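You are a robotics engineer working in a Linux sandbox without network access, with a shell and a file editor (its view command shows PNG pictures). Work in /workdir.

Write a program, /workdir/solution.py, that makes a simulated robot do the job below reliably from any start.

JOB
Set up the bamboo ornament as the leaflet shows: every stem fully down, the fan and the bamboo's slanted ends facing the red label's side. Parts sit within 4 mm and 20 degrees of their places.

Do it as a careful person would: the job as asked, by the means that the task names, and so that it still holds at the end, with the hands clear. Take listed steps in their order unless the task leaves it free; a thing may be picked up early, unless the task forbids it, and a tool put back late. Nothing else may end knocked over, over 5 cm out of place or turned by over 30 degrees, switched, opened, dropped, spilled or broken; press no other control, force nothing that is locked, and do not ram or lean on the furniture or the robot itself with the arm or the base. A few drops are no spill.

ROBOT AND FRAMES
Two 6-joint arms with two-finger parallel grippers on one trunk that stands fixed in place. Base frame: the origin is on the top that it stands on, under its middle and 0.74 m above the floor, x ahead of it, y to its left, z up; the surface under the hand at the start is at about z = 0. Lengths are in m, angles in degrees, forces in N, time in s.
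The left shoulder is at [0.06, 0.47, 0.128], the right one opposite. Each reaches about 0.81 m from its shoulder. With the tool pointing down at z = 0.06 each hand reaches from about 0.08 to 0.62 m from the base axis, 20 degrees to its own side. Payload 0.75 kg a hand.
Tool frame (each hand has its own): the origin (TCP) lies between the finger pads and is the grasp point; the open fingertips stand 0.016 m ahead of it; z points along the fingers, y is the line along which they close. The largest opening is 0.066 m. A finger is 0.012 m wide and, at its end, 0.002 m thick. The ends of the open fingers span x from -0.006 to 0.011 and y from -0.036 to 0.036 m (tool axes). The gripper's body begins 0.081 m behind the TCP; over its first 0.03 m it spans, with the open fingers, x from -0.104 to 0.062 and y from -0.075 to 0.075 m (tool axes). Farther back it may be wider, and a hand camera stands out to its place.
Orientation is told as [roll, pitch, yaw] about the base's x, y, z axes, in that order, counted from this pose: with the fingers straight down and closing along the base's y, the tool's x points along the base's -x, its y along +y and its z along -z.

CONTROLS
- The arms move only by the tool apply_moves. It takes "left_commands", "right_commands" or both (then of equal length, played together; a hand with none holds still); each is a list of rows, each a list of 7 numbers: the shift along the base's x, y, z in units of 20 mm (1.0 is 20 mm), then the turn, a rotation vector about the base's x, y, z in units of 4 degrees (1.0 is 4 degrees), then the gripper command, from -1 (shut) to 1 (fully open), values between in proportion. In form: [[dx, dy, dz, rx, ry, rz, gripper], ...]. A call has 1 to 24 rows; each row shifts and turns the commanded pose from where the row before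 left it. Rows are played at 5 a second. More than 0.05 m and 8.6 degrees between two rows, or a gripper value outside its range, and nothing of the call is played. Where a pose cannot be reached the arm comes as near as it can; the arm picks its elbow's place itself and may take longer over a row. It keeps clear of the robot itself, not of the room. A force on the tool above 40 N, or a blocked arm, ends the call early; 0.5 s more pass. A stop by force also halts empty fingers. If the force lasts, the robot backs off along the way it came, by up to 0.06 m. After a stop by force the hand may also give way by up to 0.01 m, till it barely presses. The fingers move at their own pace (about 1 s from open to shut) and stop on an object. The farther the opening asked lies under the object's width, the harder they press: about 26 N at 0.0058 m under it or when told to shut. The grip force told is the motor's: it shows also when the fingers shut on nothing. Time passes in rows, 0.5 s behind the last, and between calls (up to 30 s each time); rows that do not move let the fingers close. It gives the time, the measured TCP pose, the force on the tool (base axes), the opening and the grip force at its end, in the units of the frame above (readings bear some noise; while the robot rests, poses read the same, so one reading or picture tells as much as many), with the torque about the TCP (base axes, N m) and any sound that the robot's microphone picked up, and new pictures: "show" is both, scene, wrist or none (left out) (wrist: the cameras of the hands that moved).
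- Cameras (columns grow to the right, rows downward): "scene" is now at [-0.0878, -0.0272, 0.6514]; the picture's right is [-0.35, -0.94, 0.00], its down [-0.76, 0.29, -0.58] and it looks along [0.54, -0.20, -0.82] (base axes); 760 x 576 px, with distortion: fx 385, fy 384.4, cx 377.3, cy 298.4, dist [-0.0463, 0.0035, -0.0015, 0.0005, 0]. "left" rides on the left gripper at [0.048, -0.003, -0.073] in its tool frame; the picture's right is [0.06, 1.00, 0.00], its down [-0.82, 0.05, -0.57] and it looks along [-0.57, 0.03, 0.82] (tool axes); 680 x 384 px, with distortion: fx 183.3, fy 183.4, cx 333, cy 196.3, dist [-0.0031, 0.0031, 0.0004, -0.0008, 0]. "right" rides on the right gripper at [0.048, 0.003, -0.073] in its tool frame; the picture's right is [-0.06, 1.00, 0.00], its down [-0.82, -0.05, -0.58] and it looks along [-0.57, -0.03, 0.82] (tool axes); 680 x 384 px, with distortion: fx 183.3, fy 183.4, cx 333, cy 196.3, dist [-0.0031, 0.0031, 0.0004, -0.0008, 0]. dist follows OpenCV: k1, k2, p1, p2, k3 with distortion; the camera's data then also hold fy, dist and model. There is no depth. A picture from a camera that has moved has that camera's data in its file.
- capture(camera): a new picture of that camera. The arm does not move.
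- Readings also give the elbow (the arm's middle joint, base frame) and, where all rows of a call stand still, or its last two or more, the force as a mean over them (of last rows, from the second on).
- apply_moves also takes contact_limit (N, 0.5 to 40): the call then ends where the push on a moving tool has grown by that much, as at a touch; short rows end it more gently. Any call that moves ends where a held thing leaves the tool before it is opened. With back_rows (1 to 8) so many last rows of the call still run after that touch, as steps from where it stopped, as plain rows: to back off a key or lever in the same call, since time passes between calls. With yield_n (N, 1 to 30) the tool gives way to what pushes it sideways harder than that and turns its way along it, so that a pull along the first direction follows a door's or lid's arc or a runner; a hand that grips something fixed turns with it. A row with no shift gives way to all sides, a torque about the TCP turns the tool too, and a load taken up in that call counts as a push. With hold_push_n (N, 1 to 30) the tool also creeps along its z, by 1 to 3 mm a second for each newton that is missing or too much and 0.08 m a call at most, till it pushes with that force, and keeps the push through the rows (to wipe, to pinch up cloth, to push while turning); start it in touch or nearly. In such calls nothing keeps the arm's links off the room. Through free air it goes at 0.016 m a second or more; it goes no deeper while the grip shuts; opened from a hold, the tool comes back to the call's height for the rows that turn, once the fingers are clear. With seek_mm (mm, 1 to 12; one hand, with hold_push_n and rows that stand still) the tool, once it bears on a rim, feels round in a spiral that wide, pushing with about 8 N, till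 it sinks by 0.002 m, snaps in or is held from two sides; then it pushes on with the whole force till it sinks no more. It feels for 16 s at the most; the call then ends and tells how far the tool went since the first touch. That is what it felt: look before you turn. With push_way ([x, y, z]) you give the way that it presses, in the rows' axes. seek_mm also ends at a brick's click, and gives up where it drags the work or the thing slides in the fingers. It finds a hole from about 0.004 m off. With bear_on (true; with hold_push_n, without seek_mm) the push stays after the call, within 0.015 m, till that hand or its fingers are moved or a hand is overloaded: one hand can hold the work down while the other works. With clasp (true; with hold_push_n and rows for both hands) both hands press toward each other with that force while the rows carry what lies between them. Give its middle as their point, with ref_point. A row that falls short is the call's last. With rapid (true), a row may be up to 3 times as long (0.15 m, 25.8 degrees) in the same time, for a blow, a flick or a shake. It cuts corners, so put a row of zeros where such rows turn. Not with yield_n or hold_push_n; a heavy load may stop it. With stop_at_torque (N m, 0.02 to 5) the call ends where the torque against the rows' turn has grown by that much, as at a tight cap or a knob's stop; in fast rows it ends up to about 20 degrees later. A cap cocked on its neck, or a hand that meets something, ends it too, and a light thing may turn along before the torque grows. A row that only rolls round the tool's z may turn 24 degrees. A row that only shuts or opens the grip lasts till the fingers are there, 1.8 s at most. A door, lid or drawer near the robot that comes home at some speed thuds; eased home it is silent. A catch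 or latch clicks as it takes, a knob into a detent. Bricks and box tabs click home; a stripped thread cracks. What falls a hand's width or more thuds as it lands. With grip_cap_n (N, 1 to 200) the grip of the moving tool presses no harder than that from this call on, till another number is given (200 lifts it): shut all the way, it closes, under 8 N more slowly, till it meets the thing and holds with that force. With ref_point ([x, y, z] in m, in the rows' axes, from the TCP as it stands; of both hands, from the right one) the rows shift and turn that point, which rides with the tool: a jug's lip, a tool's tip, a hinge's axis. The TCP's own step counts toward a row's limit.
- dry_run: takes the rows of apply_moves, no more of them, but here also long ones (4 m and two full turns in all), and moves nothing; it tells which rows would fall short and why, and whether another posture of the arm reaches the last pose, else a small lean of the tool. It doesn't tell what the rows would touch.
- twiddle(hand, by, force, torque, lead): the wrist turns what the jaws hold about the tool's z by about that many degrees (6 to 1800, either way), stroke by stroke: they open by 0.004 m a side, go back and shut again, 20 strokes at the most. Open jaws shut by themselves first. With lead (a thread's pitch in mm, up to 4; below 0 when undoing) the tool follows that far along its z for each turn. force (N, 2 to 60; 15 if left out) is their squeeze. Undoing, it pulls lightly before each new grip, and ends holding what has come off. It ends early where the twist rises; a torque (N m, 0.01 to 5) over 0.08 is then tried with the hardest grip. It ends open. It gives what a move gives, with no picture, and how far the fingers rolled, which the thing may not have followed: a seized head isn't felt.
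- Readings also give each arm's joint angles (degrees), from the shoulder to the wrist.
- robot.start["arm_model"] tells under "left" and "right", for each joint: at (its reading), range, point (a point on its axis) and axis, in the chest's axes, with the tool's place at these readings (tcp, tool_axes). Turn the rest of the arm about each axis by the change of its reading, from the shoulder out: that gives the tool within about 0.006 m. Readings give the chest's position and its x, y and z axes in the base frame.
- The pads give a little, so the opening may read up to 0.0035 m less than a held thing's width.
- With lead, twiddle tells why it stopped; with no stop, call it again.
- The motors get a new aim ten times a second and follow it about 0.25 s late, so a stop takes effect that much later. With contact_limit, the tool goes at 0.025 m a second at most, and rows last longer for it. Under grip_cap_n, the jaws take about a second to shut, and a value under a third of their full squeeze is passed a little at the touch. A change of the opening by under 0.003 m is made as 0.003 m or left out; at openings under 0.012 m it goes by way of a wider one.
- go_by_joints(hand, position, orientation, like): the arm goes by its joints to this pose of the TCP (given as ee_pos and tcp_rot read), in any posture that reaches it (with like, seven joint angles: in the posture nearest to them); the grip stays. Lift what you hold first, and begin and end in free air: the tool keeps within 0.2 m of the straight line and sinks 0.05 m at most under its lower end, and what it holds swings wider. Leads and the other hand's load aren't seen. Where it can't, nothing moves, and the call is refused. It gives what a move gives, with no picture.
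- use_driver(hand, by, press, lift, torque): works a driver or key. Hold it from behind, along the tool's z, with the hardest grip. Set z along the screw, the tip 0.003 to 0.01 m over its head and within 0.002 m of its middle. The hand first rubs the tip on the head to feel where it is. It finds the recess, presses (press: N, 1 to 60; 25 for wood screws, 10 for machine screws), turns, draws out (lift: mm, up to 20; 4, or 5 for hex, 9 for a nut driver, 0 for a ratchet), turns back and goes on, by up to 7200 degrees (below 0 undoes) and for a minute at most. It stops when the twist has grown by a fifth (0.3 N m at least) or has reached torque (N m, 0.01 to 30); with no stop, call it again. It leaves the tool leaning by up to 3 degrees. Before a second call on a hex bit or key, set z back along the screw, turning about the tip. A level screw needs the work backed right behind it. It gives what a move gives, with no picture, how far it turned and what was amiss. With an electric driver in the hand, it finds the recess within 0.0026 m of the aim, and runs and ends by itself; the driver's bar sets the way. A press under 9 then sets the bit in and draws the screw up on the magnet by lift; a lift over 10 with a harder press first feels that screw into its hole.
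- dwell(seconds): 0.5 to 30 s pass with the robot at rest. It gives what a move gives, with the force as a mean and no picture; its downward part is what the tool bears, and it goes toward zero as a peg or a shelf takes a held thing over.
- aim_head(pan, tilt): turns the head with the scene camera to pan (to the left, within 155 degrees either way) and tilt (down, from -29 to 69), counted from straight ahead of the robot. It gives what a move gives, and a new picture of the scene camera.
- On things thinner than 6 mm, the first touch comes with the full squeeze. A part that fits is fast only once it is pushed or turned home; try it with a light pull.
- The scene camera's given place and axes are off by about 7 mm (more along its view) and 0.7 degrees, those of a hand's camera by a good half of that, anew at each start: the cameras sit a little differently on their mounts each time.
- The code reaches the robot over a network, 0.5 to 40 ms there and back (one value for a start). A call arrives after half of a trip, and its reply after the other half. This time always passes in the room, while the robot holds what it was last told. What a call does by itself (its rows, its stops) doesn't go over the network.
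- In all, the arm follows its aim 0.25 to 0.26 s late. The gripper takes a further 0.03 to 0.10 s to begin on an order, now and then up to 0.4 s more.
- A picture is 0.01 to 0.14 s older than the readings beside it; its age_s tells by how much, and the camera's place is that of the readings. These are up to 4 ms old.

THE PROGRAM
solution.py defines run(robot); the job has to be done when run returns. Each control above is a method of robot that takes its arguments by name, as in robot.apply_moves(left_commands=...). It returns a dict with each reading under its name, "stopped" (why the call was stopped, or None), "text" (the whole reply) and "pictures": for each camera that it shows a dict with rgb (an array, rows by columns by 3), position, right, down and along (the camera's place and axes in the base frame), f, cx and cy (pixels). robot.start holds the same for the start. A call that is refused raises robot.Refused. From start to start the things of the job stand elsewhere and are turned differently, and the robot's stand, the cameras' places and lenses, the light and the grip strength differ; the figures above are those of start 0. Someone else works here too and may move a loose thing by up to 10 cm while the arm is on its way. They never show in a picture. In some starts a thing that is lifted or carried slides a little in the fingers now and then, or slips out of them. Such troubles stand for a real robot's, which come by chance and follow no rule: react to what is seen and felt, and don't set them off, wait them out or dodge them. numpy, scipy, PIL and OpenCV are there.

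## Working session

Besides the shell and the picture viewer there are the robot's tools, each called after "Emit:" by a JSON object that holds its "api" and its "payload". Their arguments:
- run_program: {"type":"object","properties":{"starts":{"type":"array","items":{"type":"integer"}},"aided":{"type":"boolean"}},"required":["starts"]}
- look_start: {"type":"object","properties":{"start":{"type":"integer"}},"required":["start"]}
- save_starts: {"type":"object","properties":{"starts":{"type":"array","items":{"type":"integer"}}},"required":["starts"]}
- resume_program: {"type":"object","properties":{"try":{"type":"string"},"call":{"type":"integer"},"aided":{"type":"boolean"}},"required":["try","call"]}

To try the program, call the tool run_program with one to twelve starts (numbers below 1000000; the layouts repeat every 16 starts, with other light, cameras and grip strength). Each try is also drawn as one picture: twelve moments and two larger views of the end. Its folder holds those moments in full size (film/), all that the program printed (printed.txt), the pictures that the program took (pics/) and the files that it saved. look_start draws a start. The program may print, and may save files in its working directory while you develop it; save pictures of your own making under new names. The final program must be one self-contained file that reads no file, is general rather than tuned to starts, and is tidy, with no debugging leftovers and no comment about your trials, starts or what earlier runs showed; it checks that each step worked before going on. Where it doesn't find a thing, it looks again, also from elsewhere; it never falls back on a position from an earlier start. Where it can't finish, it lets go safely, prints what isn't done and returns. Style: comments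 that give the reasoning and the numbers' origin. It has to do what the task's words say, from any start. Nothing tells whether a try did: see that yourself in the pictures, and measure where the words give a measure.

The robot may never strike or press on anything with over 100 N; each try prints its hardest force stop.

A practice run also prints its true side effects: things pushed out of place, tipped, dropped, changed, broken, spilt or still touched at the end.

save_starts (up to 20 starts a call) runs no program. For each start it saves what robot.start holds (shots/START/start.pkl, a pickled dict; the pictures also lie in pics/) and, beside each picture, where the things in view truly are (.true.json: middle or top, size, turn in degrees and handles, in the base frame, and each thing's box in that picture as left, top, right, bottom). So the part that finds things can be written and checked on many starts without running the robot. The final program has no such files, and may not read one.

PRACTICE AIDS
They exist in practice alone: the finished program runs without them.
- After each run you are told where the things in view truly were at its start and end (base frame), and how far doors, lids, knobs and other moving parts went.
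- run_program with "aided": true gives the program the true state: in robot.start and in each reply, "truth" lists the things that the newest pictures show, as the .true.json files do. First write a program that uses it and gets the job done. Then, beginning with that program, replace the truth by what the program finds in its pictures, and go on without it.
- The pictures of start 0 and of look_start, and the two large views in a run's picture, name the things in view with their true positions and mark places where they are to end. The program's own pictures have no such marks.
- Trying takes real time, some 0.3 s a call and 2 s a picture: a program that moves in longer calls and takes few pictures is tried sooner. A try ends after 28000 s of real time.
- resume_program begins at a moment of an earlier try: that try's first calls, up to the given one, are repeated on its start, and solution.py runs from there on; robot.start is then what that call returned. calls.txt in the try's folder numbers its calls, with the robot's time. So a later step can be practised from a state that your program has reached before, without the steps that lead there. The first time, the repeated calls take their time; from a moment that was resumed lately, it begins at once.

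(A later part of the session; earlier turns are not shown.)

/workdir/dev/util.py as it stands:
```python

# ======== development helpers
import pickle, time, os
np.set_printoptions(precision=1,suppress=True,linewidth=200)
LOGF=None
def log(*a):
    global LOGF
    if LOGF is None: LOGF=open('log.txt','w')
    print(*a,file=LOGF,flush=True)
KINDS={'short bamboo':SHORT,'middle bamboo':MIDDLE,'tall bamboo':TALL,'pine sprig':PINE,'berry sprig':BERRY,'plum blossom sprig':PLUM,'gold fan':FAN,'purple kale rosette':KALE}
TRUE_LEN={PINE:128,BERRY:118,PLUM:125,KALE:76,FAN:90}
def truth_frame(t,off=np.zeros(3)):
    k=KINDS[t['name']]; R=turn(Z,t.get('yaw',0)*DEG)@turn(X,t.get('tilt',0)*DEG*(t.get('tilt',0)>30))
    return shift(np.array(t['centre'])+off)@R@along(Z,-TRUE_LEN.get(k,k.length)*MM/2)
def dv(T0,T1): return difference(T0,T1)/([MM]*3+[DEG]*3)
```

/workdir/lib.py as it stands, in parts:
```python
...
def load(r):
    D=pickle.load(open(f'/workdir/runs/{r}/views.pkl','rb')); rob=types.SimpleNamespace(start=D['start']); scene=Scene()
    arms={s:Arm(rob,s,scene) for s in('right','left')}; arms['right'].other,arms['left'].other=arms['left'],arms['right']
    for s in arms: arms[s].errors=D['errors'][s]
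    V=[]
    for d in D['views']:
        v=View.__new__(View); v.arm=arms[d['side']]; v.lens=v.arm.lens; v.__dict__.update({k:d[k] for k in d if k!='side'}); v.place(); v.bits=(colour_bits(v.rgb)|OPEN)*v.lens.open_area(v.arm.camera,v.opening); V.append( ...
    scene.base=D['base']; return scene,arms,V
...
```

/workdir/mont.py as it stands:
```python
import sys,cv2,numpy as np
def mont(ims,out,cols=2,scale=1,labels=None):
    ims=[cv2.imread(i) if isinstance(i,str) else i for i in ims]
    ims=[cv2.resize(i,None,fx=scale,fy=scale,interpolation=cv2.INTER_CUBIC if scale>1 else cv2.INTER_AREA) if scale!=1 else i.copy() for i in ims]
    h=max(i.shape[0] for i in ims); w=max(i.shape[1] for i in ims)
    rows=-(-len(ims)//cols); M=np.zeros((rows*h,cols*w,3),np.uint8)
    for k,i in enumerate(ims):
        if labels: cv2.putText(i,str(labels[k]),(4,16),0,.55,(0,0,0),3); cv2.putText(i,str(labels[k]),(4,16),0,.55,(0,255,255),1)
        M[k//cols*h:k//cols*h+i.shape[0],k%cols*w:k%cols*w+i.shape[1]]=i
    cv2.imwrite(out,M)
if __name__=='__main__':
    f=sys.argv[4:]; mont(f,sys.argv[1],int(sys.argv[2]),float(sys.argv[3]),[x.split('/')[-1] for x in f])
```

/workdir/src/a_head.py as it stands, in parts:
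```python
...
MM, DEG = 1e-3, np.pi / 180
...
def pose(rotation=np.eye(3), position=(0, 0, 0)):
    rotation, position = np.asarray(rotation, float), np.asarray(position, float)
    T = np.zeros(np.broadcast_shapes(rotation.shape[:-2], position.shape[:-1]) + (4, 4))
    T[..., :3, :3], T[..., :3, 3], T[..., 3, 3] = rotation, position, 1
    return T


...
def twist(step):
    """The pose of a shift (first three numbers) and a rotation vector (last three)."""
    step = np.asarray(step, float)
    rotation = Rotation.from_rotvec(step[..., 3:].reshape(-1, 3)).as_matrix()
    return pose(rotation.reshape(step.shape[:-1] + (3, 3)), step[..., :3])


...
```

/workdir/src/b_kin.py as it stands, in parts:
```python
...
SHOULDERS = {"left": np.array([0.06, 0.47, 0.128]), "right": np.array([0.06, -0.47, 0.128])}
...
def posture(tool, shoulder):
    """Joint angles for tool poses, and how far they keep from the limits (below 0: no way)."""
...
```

```bash
cd /workdir; cat > t22.py <<'EOF'
from lib import *
np.set_printoptions(precision=1,suppress=True,linewidth=200)
for r in ('010_start0','010_start3'):
    L=pickle.load(open(f'runs/{r}/servo.pkl','rb')); E={}
    for a,b in zip(L,L[1:]):
        if a[0]!=b[0]: continue
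        side,tag,s,(q,T),F,t,st=b; foot=np.array([[0,0,.06]]); 
        d=dv(a[3][1],T); e=d-s/([MM]*3+[DEG]*3); E.setdefault((side,tag),[]).append(e)
        if r=='010_start0' and (side=='right' or tag=='servo') and len(E[side,tag])<11: print(side,tag,s[:3]/MM,'moved',d,'F',F,t)
    for k,e in E.items(): e=np.array(e); print(r,k,len(e),'mean',e.mean(0),'sd',e.std(0))
EOF
python t22.py
```

```text
right dwell [0. 0. 0.] moved [-0.1  0.1 -0.3 -0.1  0.1 -0. ] F [ 0.7 -0.2  3. ] 5.5
right dwell [0. 0. 0.] moved [-0.1  0.1 -0.4  0.   0.   0. ] F [-0.2  0.   2. ] 7.5
right one [ 0.  0. -8.] moved [ 0.   0.  -8.3 -0.  -0.1  0.1] F [1.4 1.4 3.7] 8.2
right one [ 0.  0. -4.] moved [-0.1  0.2 -4.3  0.   0.   0. ] F [1.5 1.4 4.3] 8.9
right one [ 0.  0. -4.] moved [ 0.2 -0.3 -3.8  0.   0.   0. ] F [-0.1  1.2  3.5] 9.6
right one [ 0.  0. -4.] moved [-0.2  0.  -4.2  0.   0.   0. ] F [0.8 2.4 2.9] 10.3
right one [ 0.  0. -4.] moved [-0.3 -0.2 -3.8  0.   0.   0. ] F [0.2 2.5 2.4] 11.1
right up [-0.4  2.1 23.3] moved [-1.9  0.9 18.2 -0.7  0.6  1.1] F [-3.2 -5.2 -5.2] 12.2
right dwell [0. 0. 0.] moved [0.  0.2 0.3 0.  0.  0. ] F [-3.7 -4.3 -3.1] 14.2
right one [ 0.  0. -8.] moved [ 1.2  1.6 -2.9  0.5 -0.4 -0. ] F [1.2 0.5 3.5] 14.9
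right one [ 0.  0. -4.] moved [ 0.1 -0.1 -3.5  0.   0.   0. ] F [1.  0.6 3.4] 15.6
right one [ 0.  0. -4.] moved [ 0.4  0.6 -3.5  0.   0.   0. ] F [0.2 0.  2.9] 16.3
right one [ 0.  0. -4.] moved [-0.5 -0.4 -4.8 -0.  -0.  -0.1] F [1.4 0.8 4.1] 17.0
right one [ 0.  0. -4.] moved [ 0.2  0.4 -3.4  0.   0.   0. ] F [0.6 0.4 2.7] 17.7
right up [ 0.1 -1.1 22.9] moved [-1.2 -2.3 14.  -1.1  0.1  0.1] F [-0.7 -3.  -5. ] 18.8
right up [-0.2 -0.2 25.1] moved [-2.  -1.3 16.3 -0.7  0.6  0.2] F [-1.7 -1.3 -3.4] 23.4
right slow [ 0.  0. -8.] moved [ 1.5  1.8 -1.   0.6 -0.5 -0. ] F [2.5 1.7 2.7] 25.6
right slow [ 0.  0. -4.] moved [ 0.1  0.  -4.3  0.   0.1 -0.1] F [2.  3.7 3.6] 26.9
right slow [ 0.  0. -4.] moved [-0.2 -0.1 -3.7 -0.   0.  -0.1] F [1.5 4.7 3.4] 28.2
right slow [ 0.  0. -4.] moved [ 0.1  0.  -3.9  0.1 -0.  -0. ] F [2.  3.2 2.5] 29.5
right slow [ 0.  0. -4.] moved [-0.2 -0.3 -3.8  0.   0.   0. ] F [2.7 4.2 3.7] 30.8
right up [ 0.5 -0.3 25.5] moved [-1.1 -1.2 20.1 -0.5  0.5  0.1] F [-3.3 -3.6 -4.1] 31.9
right dwell [0. 0. 0.] moved [0.  0.1 1.  0.  0.  0. ] F [-1.8 -2.1 -2.6] 33.9
right slow [ 0.  0. -8.] moved [ 1.4  1.3 -3.7  0.5 -0.3 -0.2] F [2.2 4.2 3. ] 36.0
right slow [ 0.  0. -4.] moved [-0.1 -0.1 -4.8  0.   0.   0. ] F [2.8 2.7 3.2] 37.3
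right slow [ 0.  0. -4.] moved [ 0.3  0.2 -3.3  0.1 -0.  -0.1] F [2.2 3.5 2.9] 38.6
right slow [ 0.  0. -4.] moved [-0.5 -0.4 -4.2 -0.1  0.1 -0. ] F [2.3 3.4 3.1] 39.9
right slow [ 0.  0. -4.] moved [ 0.5  0.1 -2.6  0.2 -0.1  0. ] F [1.6 1.9 3.3] 41.2
right up [ 0.  -0.3 23. ] moved [-1.7 -1.6 15.1 -0.7  0.5  0. ] F [-0.2 -0.2 -3.1] 42.4
right up [ 0.1 -0.3 26. ] moved [-1.6 -1.8 18.6 -0.6  0.6  0.3] F [ 0.3 -1.5 -4.7] 50.9
right hold [ 0.  0. -8.] moved [ 1.   0.9 -2.9  0.3 -0.3 -0. ] F [2.8 5.2 2.6] 52.4
right hold [ 0.  0. -4.] moved [ 0.5  0.5 -2.8  0.2 -0.2 -0.1] F [2.4 5.  3.2] 53.9
right hold [ 0.  0. -4.] moved [-0.1 -0.2 -4.3 -0.1  0.1  0.1] F [1.8 3.4 2.2] 55.4
right hold [ 0.  0. -4.] moved [ 0.2  0.  -3.2  0.2 -0.1 -0.1] F [1.6 3.6 3.3] 56.9
right hold [ 0.  0. -4.] moved [ 0.  -0.1 -3.6  0.   0.   0. ] F [1.8 3.6 3. ] 58.4
right up [ 0.1  0.4 24.2] moved [-1.1 -1.  19.4 -0.5  0.4  0.2] F [-2.8 -2.4 -4. ] 59.5
right dwell [0. 0. 0.] moved [0.  0.  0.6 0.  0.  0. ] F [-2.4 -1.4 -3.7] 61.5
right hold [ 0.  0. -8.] moved [ 2.   2.1 -3.3  0.6 -0.5 -0. ] F [1.8 3.6 4. ] 63.0
right hold [ 0.  0. -4.] moved [ 0.  -0.2 -3.6  0.1 -0.1 -0.1] F [1.6 3.3 3.5] 64.5
right hold [ 0.  0. -4.] moved [-0.1 -0.2 -4.1 -0.1  0.1 -0. ] F [2.6 3.7 3.4] 66.0
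right hold [ 0.  0. -4.] moved [-0.1  0.  -3.7  0.1 -0.1  0. ] F [2.7 2.7 3.6] 67.5
right hold [ 0.  0. -4.] moved [-0.3 -0.4 -4.2 -0.  -0.1 -0. ] F [1.4 3.  3.3] 69.0
right up [-0.3  0.1 23.1] moved [-0.9 -1.4 15.8 -0.6  0.5  0.2] F [-0.9 -2.  -3.9] 70.2
right up [-0.1  0.3 23.1] moved [-0.8 -1.1 17.7 -0.5  0.4  0.1] F [-2.4 -3.1 -4.1] 78.8
right dither [-0. -0. -8.] moved [ 0.6  1.7 -6.1  0.3 -0.3  0.1] F [1.5 3.4 2.3] 80.5
right dither [-0. -0. -4.] moved [-0.4 -0.1 -2.9 -0.1 -0.2  0.1] F [2.1 2.6 0.4] 82.2
right dither [-0. -0. -4.] moved [ 0.1 -0.8 -5.6 -0.1  0.2 -0.2] F [ 1.1  0.1 -2. ] 83.9
right dither [-0. -0. -4.] moved [ 0.3  0.7 -1.8  0.4  0.  -0. ] F [0.1 1.8 2.1] 85.6
right dither [-0. -0. -4.] moved [-1.8 -1.1 -6.8 -0.3  0.2  0.3] F [ 1.5  1.5 -0.7] 87.3
right up [ 1.9  1.  28.6] moved [ 1.3  1.  26.2  0.1 -0.2 -0. ] F [-2.6 -2.8 -4.2] 88.4
right dwell [0. 0. 0.] moved [ 0.2 -0.1  0.8 -0.   0.  -0.1] F [-1.6 -1.9 -4.1] 90.4
right dither [-0. -0. -8.] moved [ 2.7  0.3 -5.3  0.2 -0.7 -0.6] F [-0.9 -2.4 -1.2] 92.1
right dither [-0. -0. -4.] moved [ 0.5 -0.3 -3.2 -0.  -0.   0.1] F [-0.1 -1.4 -0.9] 93.8
right dither [-0. -0. -4.] moved [-1.3  0.8 -3.4  0.1  0.2  0.2] F [-0.4  0.4 -0.2] 95.5
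right dither [-0. -0. -4.] moved [ 0.2 -0.5 -4.4  0.   0.  -0.3] F [2.  1.2 0.6] 97.2
right dither [-0. -0. -4.] moved [ 0.9 -0.1 -2.9  0.  -0.3  0.1] F [3.7 2.7 3.1] 99.0
right limit [ 0.  0. -8.] moved [ 1.3  1.6 -3.7  0.5 -0.3 -0. ] F [1.  2.7 3.6] 110.6
right limit [ 0.  0. -4.] moved [-0.1  0.1 -3.2  0.  -0.  -0.1] F [1.4 3.  4. ] 111.3
right limit [ 0.  0. -4.] moved [-0.3 -0.7 -5.2 -0.2  0.1  0. ] F [1.3 4.5 3.5] 112.0
right limit [ 0.  0. -4.] moved [ 0.3  0.1 -4.   0.  -0.1  0.1] F [0.9 3.  3.9] 112.7
right limit [ 0.  0. -4.] moved [-0.2 -0.5 -4.3  0.   0.  -0.1] F [1.1 3.4 4.1] 113.4
right dwell [0. 0. 0.] moved [ 0.3 -0.1  1.4  0.   0.   0. ] F [-3.1 -2.1 -4.7] 116.5
right limit [ 0.  0. -8.] moved [ 1.3  1.6 -2.4  0.5 -0.4 -0. ] F [0.6 2.8 4.3] 117.4
right limit [ 0.  0. -4.] moved [ 0.  -0.1 -3.7  0.1 -0.1 -0.1] F [1.  2.5 3.7] 118.1
right limit [ 0.  0. -4.] moved [-0.3 -0.1 -4.4 -0.1  0.1  0. ] F [2.1 3.8 4.9] 118.8
right limit [ 0.  0. -4.] moved [ 0.  -0.5 -4.9  0.   0.   0. ] F [2.  3.1 3.5] 119.5
right limit [ 0.  0. -4.] moved [-0.1 -0.2 -3.4  0.   0.   0. ] F [2.4 3.1 3.5] 120.2
right servo [0.9 1.4 5.9] moved [ 1.3  1.8  7.7  0.5 -0.4 -0.1] F [-2.4 -5.  -4.4] 126.8
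right servo [-0.4 -0.4 -1.8] moved [ 0.5  0.3  0.5  0.1 -0.2 -0.3] F [1.2 0.  0.9] 127.5
right servo [-0.9 -0.7 -2.3] moved [ 0.8  0.4 -0.7  0.2 -0.  -0.3] F [3.3 2.7 1.7] 128.2
right servo [-1.7 -1.1 -1.6] moved [-1.3 -1.2 -2.1 -0.4  0.3  0. ] F [4.9 3.3 3.1] 128.9
right servo [-0.4  0.1  0.5] moved [-0.5  0.  -0.3 -0.1 -0.   0.1] F [3.1 3.3 1.7] 129.6
right servo [0.1 0.1 0.8] moved [-0.1  0.2 -0.6  0.1 -0.1  0. ] F [4.4 5.3 4. ] 130.3
right servo [ 0.2 -0.1  1.4] moved [-0.5 -0.5 -0.5 -0.2  0.1 -0. ] F [ 2.4  2.2 -1.8] 131.0
right servo [0.7 0.4 1.9] moved [-0.9  0.4  0.2  0.   0.1  0.7] F [ 0.6  1.3 -1.5] 131.7
right servo [1.6 0.  1.7] moved [ 0.3  0.3  1.5  0.1  0.  -0.1] F [-1.7 -0.1 -5.4] 132.4
right servo [ 1.3 -0.3  0.2] moved [ 1.2 -0.7  0.1 -0.2 -0.3 -0.1] F [-0.3  0.1 -4.4] 133.2
left servo [ 1.4 -0.  13.3] moved [ 0.1 -1.1 10.6 -0.4 -0.2 -0. ] F [ 0.6 -2.5 -4.9] 284.1
left servo [1.3 1.1 2.7] moved [ 0.5  0.1  4.2 -0.5 -0.4 -0.3] F [ 1.3 -4.9 -3.3] 284.8
left servo [ 0.8  1.  -1.5] moved [ 1.3 -0.6  3.8 -0.7 -0.6  0.1] F [  3.7 -11.7   1.1] 285.5
left servo [-0.5  1.6 -5.3] moved [ 1.1  2.5 -3.5  0.5  0.3  0.6] F [  5.2 -11.4   2.3] 286.2
left servo [-1.6 -0.9 -1.8] moved [-1.1  0.7 -1.   0.3  0.5  0.1] F [ 2.5 -5.3 -1.7] 286.9
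left servo [-0.5 -1.6 -0.8] moved [-1.8 -0.7  0.1 -0.1  0.4 -0.5] F [ 0.6 -3.6 -0.2] 287.8
left servo [ 1.3 -0.9 -0.9] moved [ 1.4  0.1  0.9 -0.  -0.8 -0. ] F [-0.9  3.6 -2.7] 288.6
left servo [-0.1 -1.  -1.8] moved [ 0.2  0.2 -0.1  0.1 -0.1 -0. ] F [-1.8  5.7 -2. ] 289.2
left servo [-0.3 -1.2 -1.7] moved [-0.8 -1.1  0.9 -0.6  0.5  0.1] F [-2.5  3.8 -0.6] 290.0
left servo [ 0.5 -0.1 -2.6] moved [ 0.4  1.1 -2.1  0.7 -0.3 -0.1] F [-2.8  9.  -3.1] 290.7
010_start0 ('right', 'dwell') 7 mean [ 0.   0.   0.5 -0.   0.  -0. ] sd [0.1 0.1 0.6 0.  0.  0. ]
010_start0 ('right', 'one') 15 mean [ 0.2  0.2  0.9  0.1 -0.1 -0. ] sd [0.5 0.6 2.  0.2 0.1 0. ]
010_start0 ('right', 'up') 15 mean [-1.2 -1.  -5.9 -0.6  0.4  0.2] sd [0.5 0.7 2.  0.3 0.2 0.2]
010_start0 ('right', 'slow') 15 mean [ 0.3  0.3  1.2  0.1 -0.1 -0.1] sd [0.7 0.9 2.4 0.3 0.2 0.1]
010_start0 ('right', 'hold') 15 mean [ 0.3  0.2  1.4  0.1 -0.1 -0. ] sd [0.6 0.7 2.3 0.2 0.2 0.1]
010_start0 ('right', 'dither') 15 mean [ 0.1  0.1  0.6  0.1 -0.1 -0. ] sd [1.  0.9 1.5 0.2 0.2 0.2]
010_start0 ('right', 'limit') 15 mean [ 0.2  0.2  1.   0.1 -0.1 -0. ] sd [0.6 0.7 2.3 0.2 0.2 0. ]
010_start0 ('right', 'servo') 30 mean [ 0.   0.1  0.1 -0.  -0.   0. ] sd [1.  0.8 1.2 0.2 0.2 0.2]
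010_start0 ('left', 'dwell') 7 mean [ 0.1 -0.1  0.5 -0.1 -0.1  0. ] sd [0.4 0.3 0.7 0.1 0.1 0. ]
010_start0 ('left', 'one') 15 mean [ 0.  -0.2  1.8 -0.2 -0.   0. ] sd [0.4 0.6 3.2 0.3 0.1 0.1]
010_start0 ('left', 'up') 15 mean [ -0.4   0.  -12.6   1.2   0.3  -0.1] sd [1.  0.6 2.8 0.3 0.2 0.2]
010_start0 ('left', 'slow') 15 mean [ 0.1 -0.   2.7 -0.2 -0.1  0. ] sd [0.4 0.6 3.2 0.3 0.1 0.1]
010_start0 ('left', 'hold') 15 mean [ 0.  -0.1  2.7 -0.3 -0.   0. ] sd [0.4 0.8 3.  0.3 0.1 0.1]
010_start0 ('left', 'dither') 15 mean [-0.   0.2  1.9 -0.2 -0.1  0. ] sd [0.7 0.7 2.2 0.3 0.3 0.2]
010_start0 ('left', 'limit') 15 mean [ 0.  -0.   3.2 -0.2 -0.1  0. ] sd [0.4 0.8 3.3 0.3 0.1 0. ]
010_start0 ('left', 'servo') 30 mean [ 0.  -0.1  0.2 -0.  -0.  -0. ] sd [0.9 0.9 1.8 0.3 0.3 0.2]
010_start3 ('right', 'dwell') 7 mean [-0.   0.2  0.4  0.   0.   0. ] sd [0.1 0.2 0.6 0.  0.1 0. ]
010_start3 ('right', 'one') 15 mean [ 0.2  0.3  1.   0.1 -0.1 -0. ] sd [0.6 0.8 2.3 0.2 0.2 0.1]
010_start3 ('right', 'up') 15 mean [-1.8 -1.8 -7.7 -0.7  0.6  0.2] sd [0.7 0.7 1.6 0.2 0.2 0.2]
010_start3 ('right', 'slow') 15 mean [ 0.4  0.5  1.9  0.2 -0.1 -0. ] sd [1.  1.2 3.6 0.3 0.3 0.1]
010_start3 ('right', 'hold') 15 mean [ 0.4  0.4  1.5  0.2 -0.1 -0. ] sd [0.8 1.  3.1 0.3 0.2 0.1]
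010_start3 ('right', 'dither') 15 mean [ 0.2  0.2  1.2  0.1 -0.1 -0. ] sd [1.2 0.9 1.9 0.3 0.2 0.1]
010_start3 ('right', 'limit') 15 mean [ 0.3  0.3  1.8  0.1 -0.1 -0.1] sd [0.6 0.8 2.8 0.2 0.2 0. ]
010_start3 ('right', 'servo') 30 mean [ 0.1  0.1  0.   0.   0.  -0. ] sd [0.9 0.9 1.  0.2 0.2 0.2]
010_start3 ('left', 'dwell') 7 mean [-0.1 -0.1  0.3 -0.  -0.  -0. ] sd [0.1 0.1 0.6 0.1 0.  0. ]
010_start3 ('left', 'one') 15 mean [ 0.  -0.1  2.  -0.1 -0.1  0. ] sd [0.4 0.7 3.3 0.3 0.1 0.1]
010_start3 ('left', 'up') 15 mean [ -0.3   0.4 -13.    1.2   0.4  -0.1] sd [1.  0.6 3.  0.2 0.2 0.2]
010_start3 ('left', 'slow') 15 mean [ 0.  -0.1  3.  -0.2 -0.1 -0. ] sd [0.4 0.7 3.4 0.3 0.1 0.1]
010_start3 ('left', 'hold') 15 mean [ 0.1 -0.1  2.7 -0.3 -0.1  0. ] sd [0.4 0.8 3.6 0.3 0.1 0.1]
010_start3 ('left', 'dither') 15 mean [ 0.1 -0.   2.2 -0.2 -0.1  0. ] sd [0.9 0.8 3.1 0.4 0.2 0.2]
010_start3 ('left', 'limit') 15 mean [-0.1 -0.1  3.4 -0.2 -0.  -0. ] sd [0.2 0.6 2.8 0.3 0.1 0.1]
010_start3 ('left', 'servo') 30 mean [-0.1 -0.1  0.2 -0.  -0.  -0. ] sd [0.9 1.  2.6 0.4 0.2 0.2]
```

```bash
cd /workdir; cat > t23.py <<'EOF'
from lib import *
np.set_printoptions(precision=2,suppress=True,linewidth=200)
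for r in ('010_start0','010_start3'):
    L=pickle.load(open(f'runs/{r}/servo.pkl','rb'))
    for side in('right','left'):
        M=[l for l in L if l[0]==side]; T=M[0][3][1].copy(); C=[];Q=[];tag=[]
        for l in M:
            s=twist(l[2]); T=pose(s[:3,:3]@T[:3,:3],T[:3,3]+s[:3,3]); C.append(posture(T,SHOULDERS[side])[0]); Q.append(posture(l[3][1],SHOULDERS[side])[0]); tag.append(l[1])
        C,Q=np.array(C)/DEG,np.array(Q)/DEG; lag=C-Q; dq=np.diff(Q,axis=0); ok=np.array([t not in('dither',) for t in tag[1:]])
        print(r,side,Q[0],'dq per down step',dq[5])
        for j in range(6):
            up=lag[1:,j][(dq[:,j]>.25)&ok]; dn=lag[1:,j][(dq[:,j]<-.25)&ok]; st=lag[1:,j][(abs(dq[:,j])<.1)&ok]
            print('  ',j,'up',len(up),len(up) and np.r_[up.mean(),up.std()],'down',len(dn),len(dn) and np.r_[dn.mean(),dn.std()],'stuck',len(st),np.percentile(st,[0,10,90,100]), 'half band',(up.mean()-dn.mean()).round(2)/2 if len(up) and len(dn) else None)
        if r=='010_start0':
            for k in range(len(M)-30,len(M)-12): print('     cmd',C[k]-C[k-1],'moved',Q[k]-Q[k-1],'lag',lag[k])
EOF
python t23.py
```

```text
010_start0 right [ 51.92 -10.94  99.97   3.    70.78  -7.82] dq per down step [ 0.03  0.01  0.79  0.01 -0.8  -0.01]
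   0 up 3 [-0.27  0.13] down 1 [-0.5  0. ] stuck 104 [-0.74 -0.51 -0.08  0.05] half band 0.115
   1 up 1 [-0.03  0.  ] down 1 [-1.08  0.  ] stuck 106 [-1.22 -0.87 -0.08  0.02] half band 0.525
   2 up 61 [0.13 0.15] down 18 [-0.76  0.22] stuck 24 [-0.91 -0.52  0.02  0.27] half band 0.445
   3 up 7 [0.19 0.25] down 4 [0.13 0.17] stuck 83 [-0.38 -0.21  0.38  0.56] half band 0.03
   4 up 21 [-0.    0.21] down 64 [-0.19  0.15] stuck 9 [-0.62 -0.32  0.14  0.21] half band 0.095
   5 up 8 [0.58 0.3 ] down 5 [0.21 0.27] stuck 70 [-0.57 -0.07  0.8   0.98] half band 0.185
     cmd [ 0.13 -0.05 -0.94 -0.23  0.35  0.62] moved [ 0.05  0.05 -1.38 -0.09  0.72  0.23] lag [-0.24 -0.52 -0.53  0.07 -0.15  0.84]
     cmd [ 0.08 -0.13  0.47 -0.14 -0.36  0.39] moved [ 0.08 -0.04 -0.01 -0.21 -0.18  0.42] lag [-0.23 -0.61 -0.05  0.14 -0.33  0.8 ]
     cmd [ 0.   -0.09  0.48  0.08 -0.18 -0.04] moved [-0.09  0.03  0.15  0.06 -0.37  0.17] lag [-0.14 -0.72  0.27  0.16 -0.14  0.59]
     cmd [ 0.09 -0.11  0.32  0.02  0.2  -0.21] moved [ 0.03 -0.02  0.31  0.03  0.22  0.01] lag [-0.08 -0.81  0.29  0.16 -0.16  0.37]
     cmd [ 0.06 -0.09  0.02 -0.   -0.03 -0.22] moved [ 0.13 -0.    0.04 -0.13  0.05  0.06] lag [-0.14 -0.9   0.27  0.28 -0.24  0.09]
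     cmd [-0.07 -0.09 -0.02  0.13 -0.08 -0.29] moved [ 0.03 -0.04  0.18  0.01 -0.24  0.02] lag [-0.24 -0.94  0.07  0.4  -0.08 -0.22]
     cmd [-0.1  -0.04 -0.2   0.12  0.16 -0.31] moved [ 0.03 -0.01  0.06 -0.04  0.15  0.04] lag [-0.37 -0.97 -0.19  0.56 -0.07 -0.57]
     cmd [-0.13 -0.03 -0.27  0.17  0.01 -0.35] moved [-0.04 -0.01 -0.02  0.36  0.09 -0.81] lag [-0.47 -0.98 -0.43  0.36 -0.14 -0.11]
     cmd [-0.08 -0.01 -0.24 -0.22 -0.08  0.47] moved [-0.06  0.03 -0.29  0.1   0.18  0.02] lag [-0.49 -1.02 -0.38  0.04 -0.4   0.35]
     cmd [-0.02 -0.05  0.06 -0.32 -0.26  0.46] moved [ 0.   -0.   -0.02 -0.42 -0.04  0.14] lag [-0.51 -1.07 -0.31  0.14 -0.62  0.67]
     cmd [-0.02 -0.04  0.07  0.09 -0.22  0.33] moved [ 0.03 -0.02 -0.01 -0.03 -0.57  0.6 ] lag [-0.55 -1.09 -0.22  0.26 -0.26  0.39]
     cmd [-0.06 -0.02  0.08  0.14  0.37 -0.29] moved [-0.04 -0.13 -0.08  0.03  0.11 -0.04] lag [-0.57 -0.98 -0.07  0.38  0.    0.14]
     cmd [-0.02  0.1   0.16  0.11  0.26 -0.25] moved [-0.06 -0.03  0.11  0.24  0.36 -0.05] lag [-0.53 -0.85 -0.02  0.25 -0.1  -0.06]
     cmd [ 0.05  0.14  0.05 -0.13 -0.1  -0.21] moved [-0.03 -0.05  0.08  0.02  0.17 -0.41] lag [-0.46 -0.66 -0.06  0.11 -0.37  0.13]
     cmd [ 0.08  0.19 -0.03 -0.15 -0.28  0.2 ] moved [ 0.02 -0.03  0.06 -0.05 -0.45  0.03] lag [-0.4  -0.44 -0.15  0.   -0.21  0.31]
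     cmd [ 0.06  0.22 -0.1  -0.1   0.17  0.18] moved [-0.02  0.03 -0.05 -0.11  0.11  0.02] lag [-0.32 -0.25 -0.2   0.01 -0.15  0.46]
     cmd [ 0.07  0.19 -0.05  0.01  0.06  0.15] moved [ 0.01  0.01  0.03 -0.19  0.04 -0.02] lag [-0.26 -0.07 -0.27  0.22 -0.12  0.64]
     cmd [ 0.06  0.18 -0.08  0.2   0.02  0.17] moved [-0.05  0.13 -0.03  0.1  -0.18  0.3 ] lag [-0.16 -0.02 -0.32  0.32  0.08  0.51]
010_start0 left [-68.17  17.22  79.21  -2.85  28.31   3.1 ] dq per down step [-0.02  0.18  0.45 -0.18 -0.52  0.28]
   0 up 0 0 down 0 0 stuck 110 [-0.14  0.03  0.46  0.58] half band None
   1 up 1 [0.22 0.  ] down 1 [-1.52  0.  ] stuck 101 [-1.46 -1.32 -0.39  0.34] half band 0.87
   2 up 54 [1.05 1.01] down 17 [0.31 1.19] stuck 31 [-0.29  0.82  3.74  3.91] half band 0.365
   3 up 19 [0.23 0.39] down 15 [0.31 0.34] stuck 42 [-0.53 -0.21  0.65  0.96] half band -0.035
   4 up 23 [-1.8   1.83] down 67 [-1.22  1.39] stuck 13 [-4.34 -4.04 -0.08  0.08] half band -0.29
   5 up 16 [-0.54  0.41] down 17 [-0.65  0.27] stuck 44 [-1.32 -1.03  0.16  0.27] half band 0.05
     cmd [ 0.07 -0.58 -1.14  0.44  0.71 -0.28] moved [-0.05 -0.18 -1.56  0.22  1.33 -0.2 ] lag [ 0.4  -1.44  3.04  0.14 -4.   -0.2 ]
     cmd [ 0.12 -0.36  0.35  0.19 -0.6  -0.05] moved [ 0.12 -0.28 -0.06 -0.45 -0.25  0.74] lag [ 0.4  -1.52  3.46  0.78 -4.35 -0.99]
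     cmd [-0.01 -0.09  0.42  0.79 -0.35 -0.93] moved [ 0.01 -0.18  0.04  0.42 -0.78 -0.14] lag [ 0.38 -1.43  3.84  1.15 -3.92 -1.78]
     cmd [-0.02  0.08  0.39  0.28  0.44 -0.7 ] moved [ 0.04 -0.12  0.52  0.93  0.18 -1.23] lag [ 0.32 -1.22  3.7   0.51 -3.67 -1.25]
     cmd [-0.06  0.19 -0.11 -0.79  0.23  0.68] moved [-0.05 -0.05  0.05 -0.1   0.4  -0.29] lag [ 0.31 -0.98  3.54 -0.19 -3.84 -0.28]
     cmd [-0.    0.25 -0.17 -0.71 -0.17  0.98] moved [ 0.03  0.01 -0.03 -1.31  0.05  1.1 ] lag [ 0.28 -0.73  3.4   0.41 -4.06 -0.39]
     cmd [-0.03  0.25 -0.14  0.78 -0.23 -0.31] moved [-0.   -0.04  0.06  0.79 -0.33 -0.06] lag [ 0.25 -0.43  3.21  0.4  -3.96 -0.65]
     cmd [-0.03  0.29 -0.2  -0.08  0.11 -0.17] moved [ 0.02  0.01 -0.05  0.06  0.14  0.07] lag [ 0.21 -0.16  3.06  0.26 -3.98 -0.89]
     cmd [-0.05  0.28 -0.15 -0.14 -0.02 -0.24] moved [-0.01 -0.    0.05 -0.64 -0.43 -0.07] lag [ 0.17  0.13  2.86  0.76 -3.57 -1.06]
     cmd [-0.03  0.28 -0.2   0.54  0.4  -0.22] moved [-0.01  0.07 -0.03  0.59  0.55 -0.07] lag [ 0.15  0.34  2.69  0.71 -3.72 -1.21]
     cmd [-0.02  0.21 -0.17 -0.09 -0.14 -0.1 ] moved [ 0.    0.34 -0.2  -0.   -0.04  0.01] lag [ 0.13  0.22  2.71  0.62 -3.81 -1.32]
     cmd [-0.02 -0.13  0.04 -0.09 -0.1  -0.11] moved [ 0.04  0.03 -0.09 -0.01 -0.14 -0.49] lag [ 0.07  0.05  2.84  0.53 -3.78 -0.93]
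     cmd [-0.06 -0.16  0.13 -0.11  0.03  0.41] moved [-0.01  0.02 -0.16  0.09  0.34 -0.03] lag [ 0.02 -0.13  3.14  0.34 -4.08 -0.49]
     cmd [-0.05 -0.18  0.28 -0.21 -0.3   0.45] moved [-0.06 -0.02  0.05  0.37 -0.04 -0.24] lag [ 0.03 -0.29  3.37 -0.24 -4.34  0.2 ]
     cmd [ 0.01 -0.16  0.23 -0.64 -0.26  0.76] moved [-0.02 -0.01 -0.06 -1.05 -0.5   1.53] lag [ 0.07 -0.44  3.66  0.17 -4.1  -0.58]
     cmd [ 0.03 -0.15  0.29  0.61  0.25 -0.99] moved [-0.02 -0.    0.12  1.15  0.05 -1.24] lag [ 0.12 -0.59  3.83 -0.36 -3.9  -0.33]
     cmd [ 0.05 -0.16  0.18 -0.71  0.2   0.44] moved [-0.02 -0.04  0.1  -1.09 -0.03  0.49] lag [ 0.19 -0.71  3.91  0.02 -3.67 -0.37]
     cmd [ 0.08 -0.12  0.08  0.51  0.22 -0.19] moved [ 0.03 -0.02  0.09  0.16  0.63  0.39] lag [ 0.24 -0.8   3.91  0.37 -4.08 -0.95]
010_start3 right [ 51.95 -10.89  99.79   2.66  71.17  -7.77] dq per down step [ 0.04 -0.03  0.79 -0.01 -0.66  0.  ]
   0 up 0 0 down 0 0 stuck 109 [-0.84 -0.58 -0.05  0.08] half band None
   1 up 0 0 down 0 0 stuck 107 [-0.92 -0.68 -0.06  0.05] half band None
   2 up 57 [0.24 0.43] down 19 [-0.81  0.57] stuck 26 [-1.53 -0.08  0.79  0.95] half band 0.53
   3 up 4 [0.18 0.14] down 7 [0.04 0.16] stuck 87 [-0.41 -0.22  0.24  0.55] half band 0.07
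   4 up 22 [0.11 0.58] down 66 [-0.01  0.42] stuck 14 [-0.95 -0.52  0.49  0.9 ] half band 0.055
   5 up 6 [0.4  0.24] down 3 [-0.03  0.17] stuck 78 [-0.48 -0.18  0.58  0.87] half band 0.215
010_start3 left [-68.41  17.81  78.9   -2.56  28.33   2.82] dq per down step [-0.03  0.04  0.76  0.15 -0.8  -0.18]
   0 up 0 0 down 0 0 stuck 110 [-0.09 -0.01  0.37  0.52] half band None
   1 up 2 [0.6 0.3] down 2 [-0.88  0.17] stuck 106 [-0.94 -0.64  0.34  0.88] half band 0.74
   2 up 54 [0.66 1.18] down 20 [0.4  1.85] stuck 22 [-1.33 -0.12  3.85  4.  ] half band 0.125
   3 up 19 [-0.01  0.41] down 25 [-0.04  0.48] stuck 38 [-1.01 -0.63  0.75  0.82] half band 0.015
   4 up 23 [-1.65  2.13] down 61 [-0.8   1.34] stuck 13 [-4.7  -4.51  0.19  0.46] half band -0.425
   5 up 22 [-0.22  0.48] down 18 [-0.23  0.42] stuck 40 [-1.17 -0.92  0.58  1.07] half band 0.005
```

```bash
cd /workdir; cat > t23.py <<'EOF'
from lib import *
np.set_printoptions(precision=2,suppress=True,linewidth=200)
for r in ('010_start0',):
    L=pickle.load(open(f'runs/{r}/servo.pkl','rb'))
    for side in('left',):
        M=[l for l in L if l[0]==side]; T=M[0][3][1].copy(); q0=None
        for l in M[:75]:
            s=twist(l[2]); T=pose(s[:3,:3]@T[:3,:3],T[:3,3]+s[:3,3]); c=posture(T,SHOULDERS[side])[0]; q=posture(l[3][1],SHOULDERS[side])[0]
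            print('%6s %5.1f'%(l[1],l[2][2]/MM),'lag',dv(l[3][1],T)[:3].round(1),(c-q)/DEG,'q',l[3][0][:3]/DEG,l[4],l[6] or '')
EOF
python t23.py; sed -n 1,12p runs/010_start0/calls.txt | cut -c1-300
```

```text
 start   0.0 lag [0. 0. 0.] [0. 0. 0. 0. 0. 0.] q [-68.2  17.3  79.1] [-0.5 -0.8  3.3] 
 dwell   0.0 lag [ 0.1 -0.1  0.8] [ 0.01  0.01 -0.17  0.    0.16 -0.  ] q [-68.2  17.3  79.2] [ 0.  -0.9  3.8] 
 dwell   0.0 lag [0.4 0.  1.3] [ 0.05 -0.03 -0.15 -0.08  0.08  0.09] q [-68.2  17.4  79.2] [-0.2 -0.2  3.3] 
   one  -8.0 lag [-0.3  0.4 -0.5] [-0.02 -0.05  0.12  0.04  0.03 -0.04] q [-68.2  17.6  80.2] [ 0.5 -1.2  3.8] 
   one  -4.0 lag [-0.3  0.6  0. ] [-0.01 -0.13  0.2   0.01 -0.07 -0.01] q [-68.2  17.8  80.8] [-1.  -0.8  3.9] 
   one  -4.0 lag [-0.4  1.2  0.2] [ 0.05 -0.22  0.24 -0.27  0.09  0.32] q [-68.2  18.   81.2] [-0.6 -1.2  3.7] 
   one  -4.0 lag [-0.1  1.4  0.2] [ 0.06 -0.27  0.36 -0.18 -0.09  0.14] q [-68.2  18.2  81.7] [ 0.1 -2.3  3.2] 
   one  -4.0 lag [0.1 1.6 0.9] [ 0.05 -0.32  0.3   0.1   0.01 -0.12] q [-68.2  18.4  82.3] [ 0.1 -0.9  3.7] 
    up  25.4 lag [-0.4  0.2 12.8] [-0.14 -0.75 -0.74  0.74  0.37 -1.24] q [-68.3  18.4  78.9] [-2.5  8.2 -3. ] 
 dwell   0.0 lag [-0.3  0.6 11.6] [-0.11 -0.78 -0.45  0.67  0.12 -1.14] q [-68.3  18.4  78.7] [-1.8  8.8 -3.2] 
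   one  -8.0 lag [-1.   1.6  3.7] [-0.06 -0.6   0.41  0.19 -0.21 -0.68] q [-68.4  18.4  79.1] [ 2.6 -2.9  3.9] 
   one  -4.0 lag [-1.2  1.8  0.6] [-0.08 -0.44  0.54  0.26 -0.11 -0.74] q [-68.4  18.4  79.4] [ 0.9 -0.9  3.5] 
   one  -4.0 lag [-0.5  2.   0.2] [-0.03 -0.41  0.58  0.34 -0.18 -0.83] q [-68.4  18.4  80.1] [ 1.1 -1.5  4. ] 
   one  -4.0 lag [-0.4  2.2  0.2] [ 0.02 -0.44  0.62  0.11 -0.19 -0.48] q [-68.4  18.6  80.6] [ 1.2 -0.1  4.4] 
   one  -4.0 lag [-0.3  1.8 -0.1] [-0.   -0.35  0.55  0.24 -0.2  -0.5 ] q [-68.4  18.6  81.3] [ 0.5 -1.   3.8] 
    up  23.0 lag [ 0.8  1.6 14.1] [ 0.12 -1.09 -0.25  0.01 -0.15 -0.49] q [-68.6  18.7  78.7] [-0.3  5.5 -3.3] 
   one  -8.0 lag [0.  3.4 3.1] [ 0.09 -0.92  1.11  0.13 -0.8  -0.47] q [-68.6  18.7  78.6] [ 1.5 -3.4  3.5] 
   one  -4.0 lag [0.1 3.3 2.5] [ 0.13 -0.84  1.05 -0.11 -0.71 -0.17] q [-68.6  18.7  79.4] [ 1.7 -4.6  3.6] 
   one  -4.0 lag [0.2 2.8 2. ] [ 0.11 -0.72  0.97 -0.04 -0.75 -0.19] q [-68.6  18.7  80. ] [ 0.5 -3.9  2.8] 
   one  -4.0 lag [ 0.5  3.  -0.4] [ 0.14 -0.56  1.04 -0.05 -0.67 -0.09] q [-68.6  18.7  80.5] [ 0.4 -1.3  3.1] 
   one  -4.0 lag [ 0.4  2.3 -1. ] [ 0.14 -0.39  0.83 -0.21 -0.54  0.1 ] q [-68.6  18.7  81.2] [ 0.4 -0.7  3.5] 
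    up  23.1 lag [ 2.1  2.1 15.6] [ 0.29 -1.2  -0.27 -0.21 -0.22  0.21] q [-68.6  18.7  79.1] [-2.   5.2 -4.1] 
  slow  -8.0 lag [1.3 3.7 5.5] [ 0.27 -0.97  0.79 -0.23 -0.51  0.18] q [-68.6  18.7  79.2] [ 0.8 -5.1  3.1] 
  slow  -4.0 lag [1.3 3.5 4.6] [ 0.25 -0.88  0.77 -0.16 -0.48  0.17] q [-68.6  18.7  79.9] [ 1.  -4.   2.5] 
  slow  -4.0 lag [1.7 3.2 3.1] [ 0.3  -0.75  0.86 -0.36 -0.7   0.27] q [-68.6  18.7  80.3] [ 2.4 -4.3  2.9] 
  slow  -4.0 lag [1.7 2.8 2.8] [ 0.28 -0.63  0.69 -0.32 -0.55  0.22] q [-68.6  18.7  81.2] [ 1.2 -3.1  4. ] 
  slow  -4.0 lag [1.6 2.8 0.5] [ 0.21 -0.5   0.83  0.08 -0.63 -0.11] q [-68.6  18.7  81.5] [-0.3  0.3  3.2] 
    up  25.5 lag [ 3.9  3.3 15.4] [ 0.36 -1.29 -0.1   0.57 -0.33 -0.61] q [-68.6  18.7  78.8] [-1.4  0.7 -1.4] 
 dwell   0.0 lag [ 3.4  4.  14.2] [ 0.33 -1.32  0.02  0.65 -0.12 -0.69] q [-68.6  18.7  78.8] [ 0.9 -5.3  0.1] 
  slow  -8.0 lag [3.2 4.7 7.5] [ 0.34 -1.08  0.56  0.63 -0.2  -0.72] q [-68.6  18.7  79.4] [ 2.1 -7.   3.3] 
  slow  -4.0 lag [3.2 4.2 7.2] [ 0.32 -0.99  0.48  0.69 -0.21 -0.79] q [-68.6  18.7  80.2] [ 1.6 -5.9  2.8] 
  slow  -4.0 lag [3.  4.2 5.2] [ 0.34 -0.88  0.6   0.45 -0.23 -0.56] q [-68.6  18.7  80.7] [ 1.8 -4.3  3.4] 
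  slow  -4.0 lag [3.3 3.2 5.6] [ 0.32 -0.72  0.34  0.53 -0.23 -0.59] q [-68.6  18.7  81.5] [ 1.8 -5.2  2.9] 
  slow  -4.0 lag [3.7 3.4 3.1] [ 0.34 -0.59  0.51  0.7  -0.34 -0.79] q [-68.6  18.7  81.9] [-0.5 -2.3  2.6] 
    up  26.6 lag [ 4.6  3.3 17.6] [ 0.49 -1.38 -0.23  0.15 -0.4  -0.77] q [-68.6  18.7  78.7] [-1.3  3.  -4.9] 
  slow  -8.0 lag [3.5 4.2 8.5] [ 0.44 -1.14  0.74  0.05 -0.79 -0.67] q [-68.6  18.7  79. ] [ 2.7 -6.7  2.2] 
  slow  -4.0 lag [3.4 4.5 5.2] [ 0.43 -0.99  0.92  0.08 -0.73 -0.69] q [-68.6  18.7  79.3] [ 2.2 -4.2  3. ] 
  slow  -4.0 lag [3.3 4.4 3.9] [ 0.41 -0.91  1.    0.16 -0.79 -0.72] q [-68.6  18.7  79.9] [ 1.9 -4.2  2.7] 
  slow  -4.0 lag [3.3 4.  3.5] [ 0.42 -0.79  0.84 -0.03 -0.65 -0.47] q [-68.6  18.7  80.6] [ 1.3 -3.5  2.7] 
  slow  -4.0 lag [3.5 3.4 2.9] [ 0.41 -0.62  0.64  0.05 -0.53 -0.5 ] q [-68.6  18.7  81.3] [ 1.1 -3.7  3.2] 
    up  23.8 lag [ 4.6  3.2 17.4] [ 0.52 -1.29 -0.44 -0.06 -0.07 -0.55] q [-68.6  18.7  78.9] [-1.7  3.1 -3.7] 
  hold  -8.0 lag [4.9 5.  9. ] [ 0.45 -1.11  0.43  0.97 -0.24 -1.13] q [-68.6  18.7  79.2] [ 0.9 -6.5  2.5] 
  hold  -4.0 lag [4.9 5.2 7. ] [ 0.46 -1.07  0.69  0.96 -0.45 -1.11] q [-68.5  18.7  79.7] [ 0.9 -6.3  2.4] 
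  hold  -4.0 lag [4.5 5.1 5.1] [ 0.44 -0.99  0.89  0.8  -0.62 -0.93] q [-68.5  18.6  80.3] [ 0.9 -4.5  3.2] 
  hold  -4.0 lag [4.6 4.6 3.7] [ 0.43 -0.79  0.74  0.87 -0.47 -1.  ] q [-68.5  18.7  80.8] [ 0.7 -4.7  2.7] 
  hold  -4.0 lag [4.9 4.5 2.5] [ 0.46 -0.68  0.76  0.83 -0.5  -0.95] q [-68.5  18.7  81.4] [ 0.1 -4.1  3.9] 
    up  23.6 lag [ 5.1  3.8 17.1] [ 0.49 -1.43 -0.06  0.51 -0.52 -0.84] q [-68.5  18.7  78.7] [-0.6  2.1 -3.9] 
 dwell   0.0 lag [ 4.1  3.6 16.3] [ 0.47 -1.4   0.    0.06 -0.5  -0.57] q [-68.5  18.6  78.7] [ 0.5 -1.1 -2.4] 
  hold  -8.0 lag [3.2 4.9 8.2] [ 0.46 -1.18  0.69 -0.08 -0.4  -0.43] q [-68.5  18.6  79.2] [ 3.3 -7.5  2.4] 
  hold  -4.0 lag [3.4 4.1 9.2] [ 0.45 -1.09  0.41 -0.06 -0.31 -0.46] q [-68.5  18.6  80.1] [ 3.3 -7.   2.4] 
  hold  -4.0 lag [3.4 3.8 7.4] [ 0.47 -0.96  0.5  -0.29 -0.44 -0.17] q [-68.5  18.6  80.6] [ 3.4 -6.2  4.1] 
  hold  -4.0 lag [3.2 3.8 5. ] [ 0.43 -0.81  0.58 -0.17 -0.36 -0.23] q [-68.5  18.6  81.1] [ 0.9 -4.5  2.2] 
  hold  -4.0 lag [3.2 3.8 3.3] [ 0.38 -0.69  0.63  0.22 -0.33 -0.56] q [-68.4  18.6  81.7] [ 0.8 -3.4  2.6] 
    up  24.8 lag [ 2.7  3.  18.1] [ 0.34 -1.4  -0.4   0.03  0.01 -0.15] q [-68.5  18.6  78.9] [-1.6  2.  -4.6] 
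  hold  -8.0 lag [2.2 4.3 9.3] [ 0.37 -1.18  0.47 -0.2  -0.18  0.14] q [-68.5  18.6  79.3] [ 2.7 -7.1  2.7] 
  hold  -4.0 lag [2.1 4.2 6.8] [ 0.34 -1.04  0.63 -0.12 -0.28  0.12] q [-68.5  18.6  79.7] [ 1.8 -6.3  3. ] 
  hold  -4.0 lag [2.7 3.4 7.6] [ 0.36 -0.91  0.34 -0.07 -0.22  0.2 ] q [-68.5  18.6  80.6] [ 2.2 -6.5  3.3] 
  hold  -4.0 lag [2.9 2.6 7.4] [ 0.35 -0.75  0.13 -0.04 -0.18  0.17] q [-68.5  18.6  81.4] [ 0.1 -2.9  1. ] 
  hold  -4.0 lag [2.7 3.  4.9] [ 0.34 -0.67  0.33 -0.02 -0.15  0.15] q [-68.4  18.6  81.8] [ 0.2 -4.3  3.3] 
    up  25.6 lag [ 3.   2.8 17.5] [ 0.29 -1.32 -0.4   0.44 -0.08 -0.61] q [-68.5  18.6  78.7] [-1.7  1.9 -3.8] 
dither  -8.0 lag [2.3 3.9 9.3] [ 0.33 -1.09  0.34  0.04 -0.14 -0.15] q [-68.5  18.6  79.1] [ 3.3 -8.1  2. ] 
dither  -4.0 lag [2.2 3.5 8.5] [ 0.33 -1.01  0.37 -0.14 -0.25 -0.22] q [-68.5  18.6  79.8] [-1.   3.7 -0.6] 
dither  -4.0 lag [3.  3.5 7.7] [ 0.28 -0.88  0.22  0.7  -0.05 -0.94] q [-68.5  18.6  80.5] [ 0.4 -3.7  0.2] 
dither  -4.0 lag [2.6 2.5 7.5] [ 0.33 -0.75  0.12 -0.13 -0.15 -0.23] q [-68.5  18.6  81.1] [-0.2  0.3  0.4] 
dither  -4.0 lag [3.3 2.8 5.7] [ 0.28 -0.65  0.21  0.78 -0.17 -0.96] q [-68.4  18.6  81.7] [-0.8  1.5 -0.7] 
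    up  24.8 lag [ 2.2  2.8 16.2] [ 0.24 -1.27 -0.34  0.33  0.01 -0.88] q [-68.5  18.6  78.4] [-2.3  5.1 -4.5] 
 dwell   0.0 lag [ 2.2  2.9 15.4] [ 0.24 -1.23 -0.29  0.33  0.03 -0.88] q [-68.5  18.6  78.3] [ 0.5  1.3 -2.9] 
dither  -8.0 lag [ 1.2  2.7 10.5] [ 0.25 -1.1   0.34 -0.38 -0.52 -0.29] q [-68.5  18.6  79.1] [ 0.7  2.8 -2. ] 
dither  -4.0 lag [2.6 3.4 9.2] [ 0.24 -0.95  0.1   0.74  0.05 -1.06] q [-68.5  18.5  79.8] [-1.  -1.2  0.2] 
dither  -4.0 lag [2.5 2.4 8.6] [ 0.25 -0.83  0.13  0.32 -0.3  -0.56] q [-68.5  18.5  80.4] [-0.3  3.5 -0.8] 
dither  -4.0 lag [2.6 2.6 7. ] [ 0.25 -0.72  0.12  0.49 -0.09 -1.18] q [-68.5  18.5  81. ] [0.2 1.  0.4] 
dither  -4.0 lag [3.2 2.  6.9] [ 0.23 -0.58 -0.08  0.84 -0.05 -1.1 ] q [-68.5  18.6  81.7] [-2.2  6.5 -0.7] 
    up  25.2 lag [ 2.4  3.3 12.9] [ 0.22 -1.2   0.08  0.65 -0.29 -1.33] q [-68.5  18.6  77.7] [-2.2  6.7 -3.6] 
dither  -8.0 lag [2.6 3.9 8.7] [ 0.23 -1.02  0.29  0.83 -0.08 -0.96] q [-68.5  18.6  78.7] [-1.1  0.6 -0.3] 
dither  -4.0 lag [2.6 3.  8.6] [ 0.21 -0.92  0.28  0.81 -0.36 -1.36] q [-68.5  18.6  79.4] [ 0.  -0.8  0. ] 
1 2.8 s apply_moves
2 3.5 s apply_moves
3 5.5 s dwell
4 7.5 s dwell
5 8.2 s apply_moves
6 8.9 s apply_moves
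7 9.6 s apply_moves
8 10.3 s apply_moves
9 11.1 s apply_moves
10 12.2 s apply_moves
11 14.2 s dwell
12 14.9 s apply_moves
```

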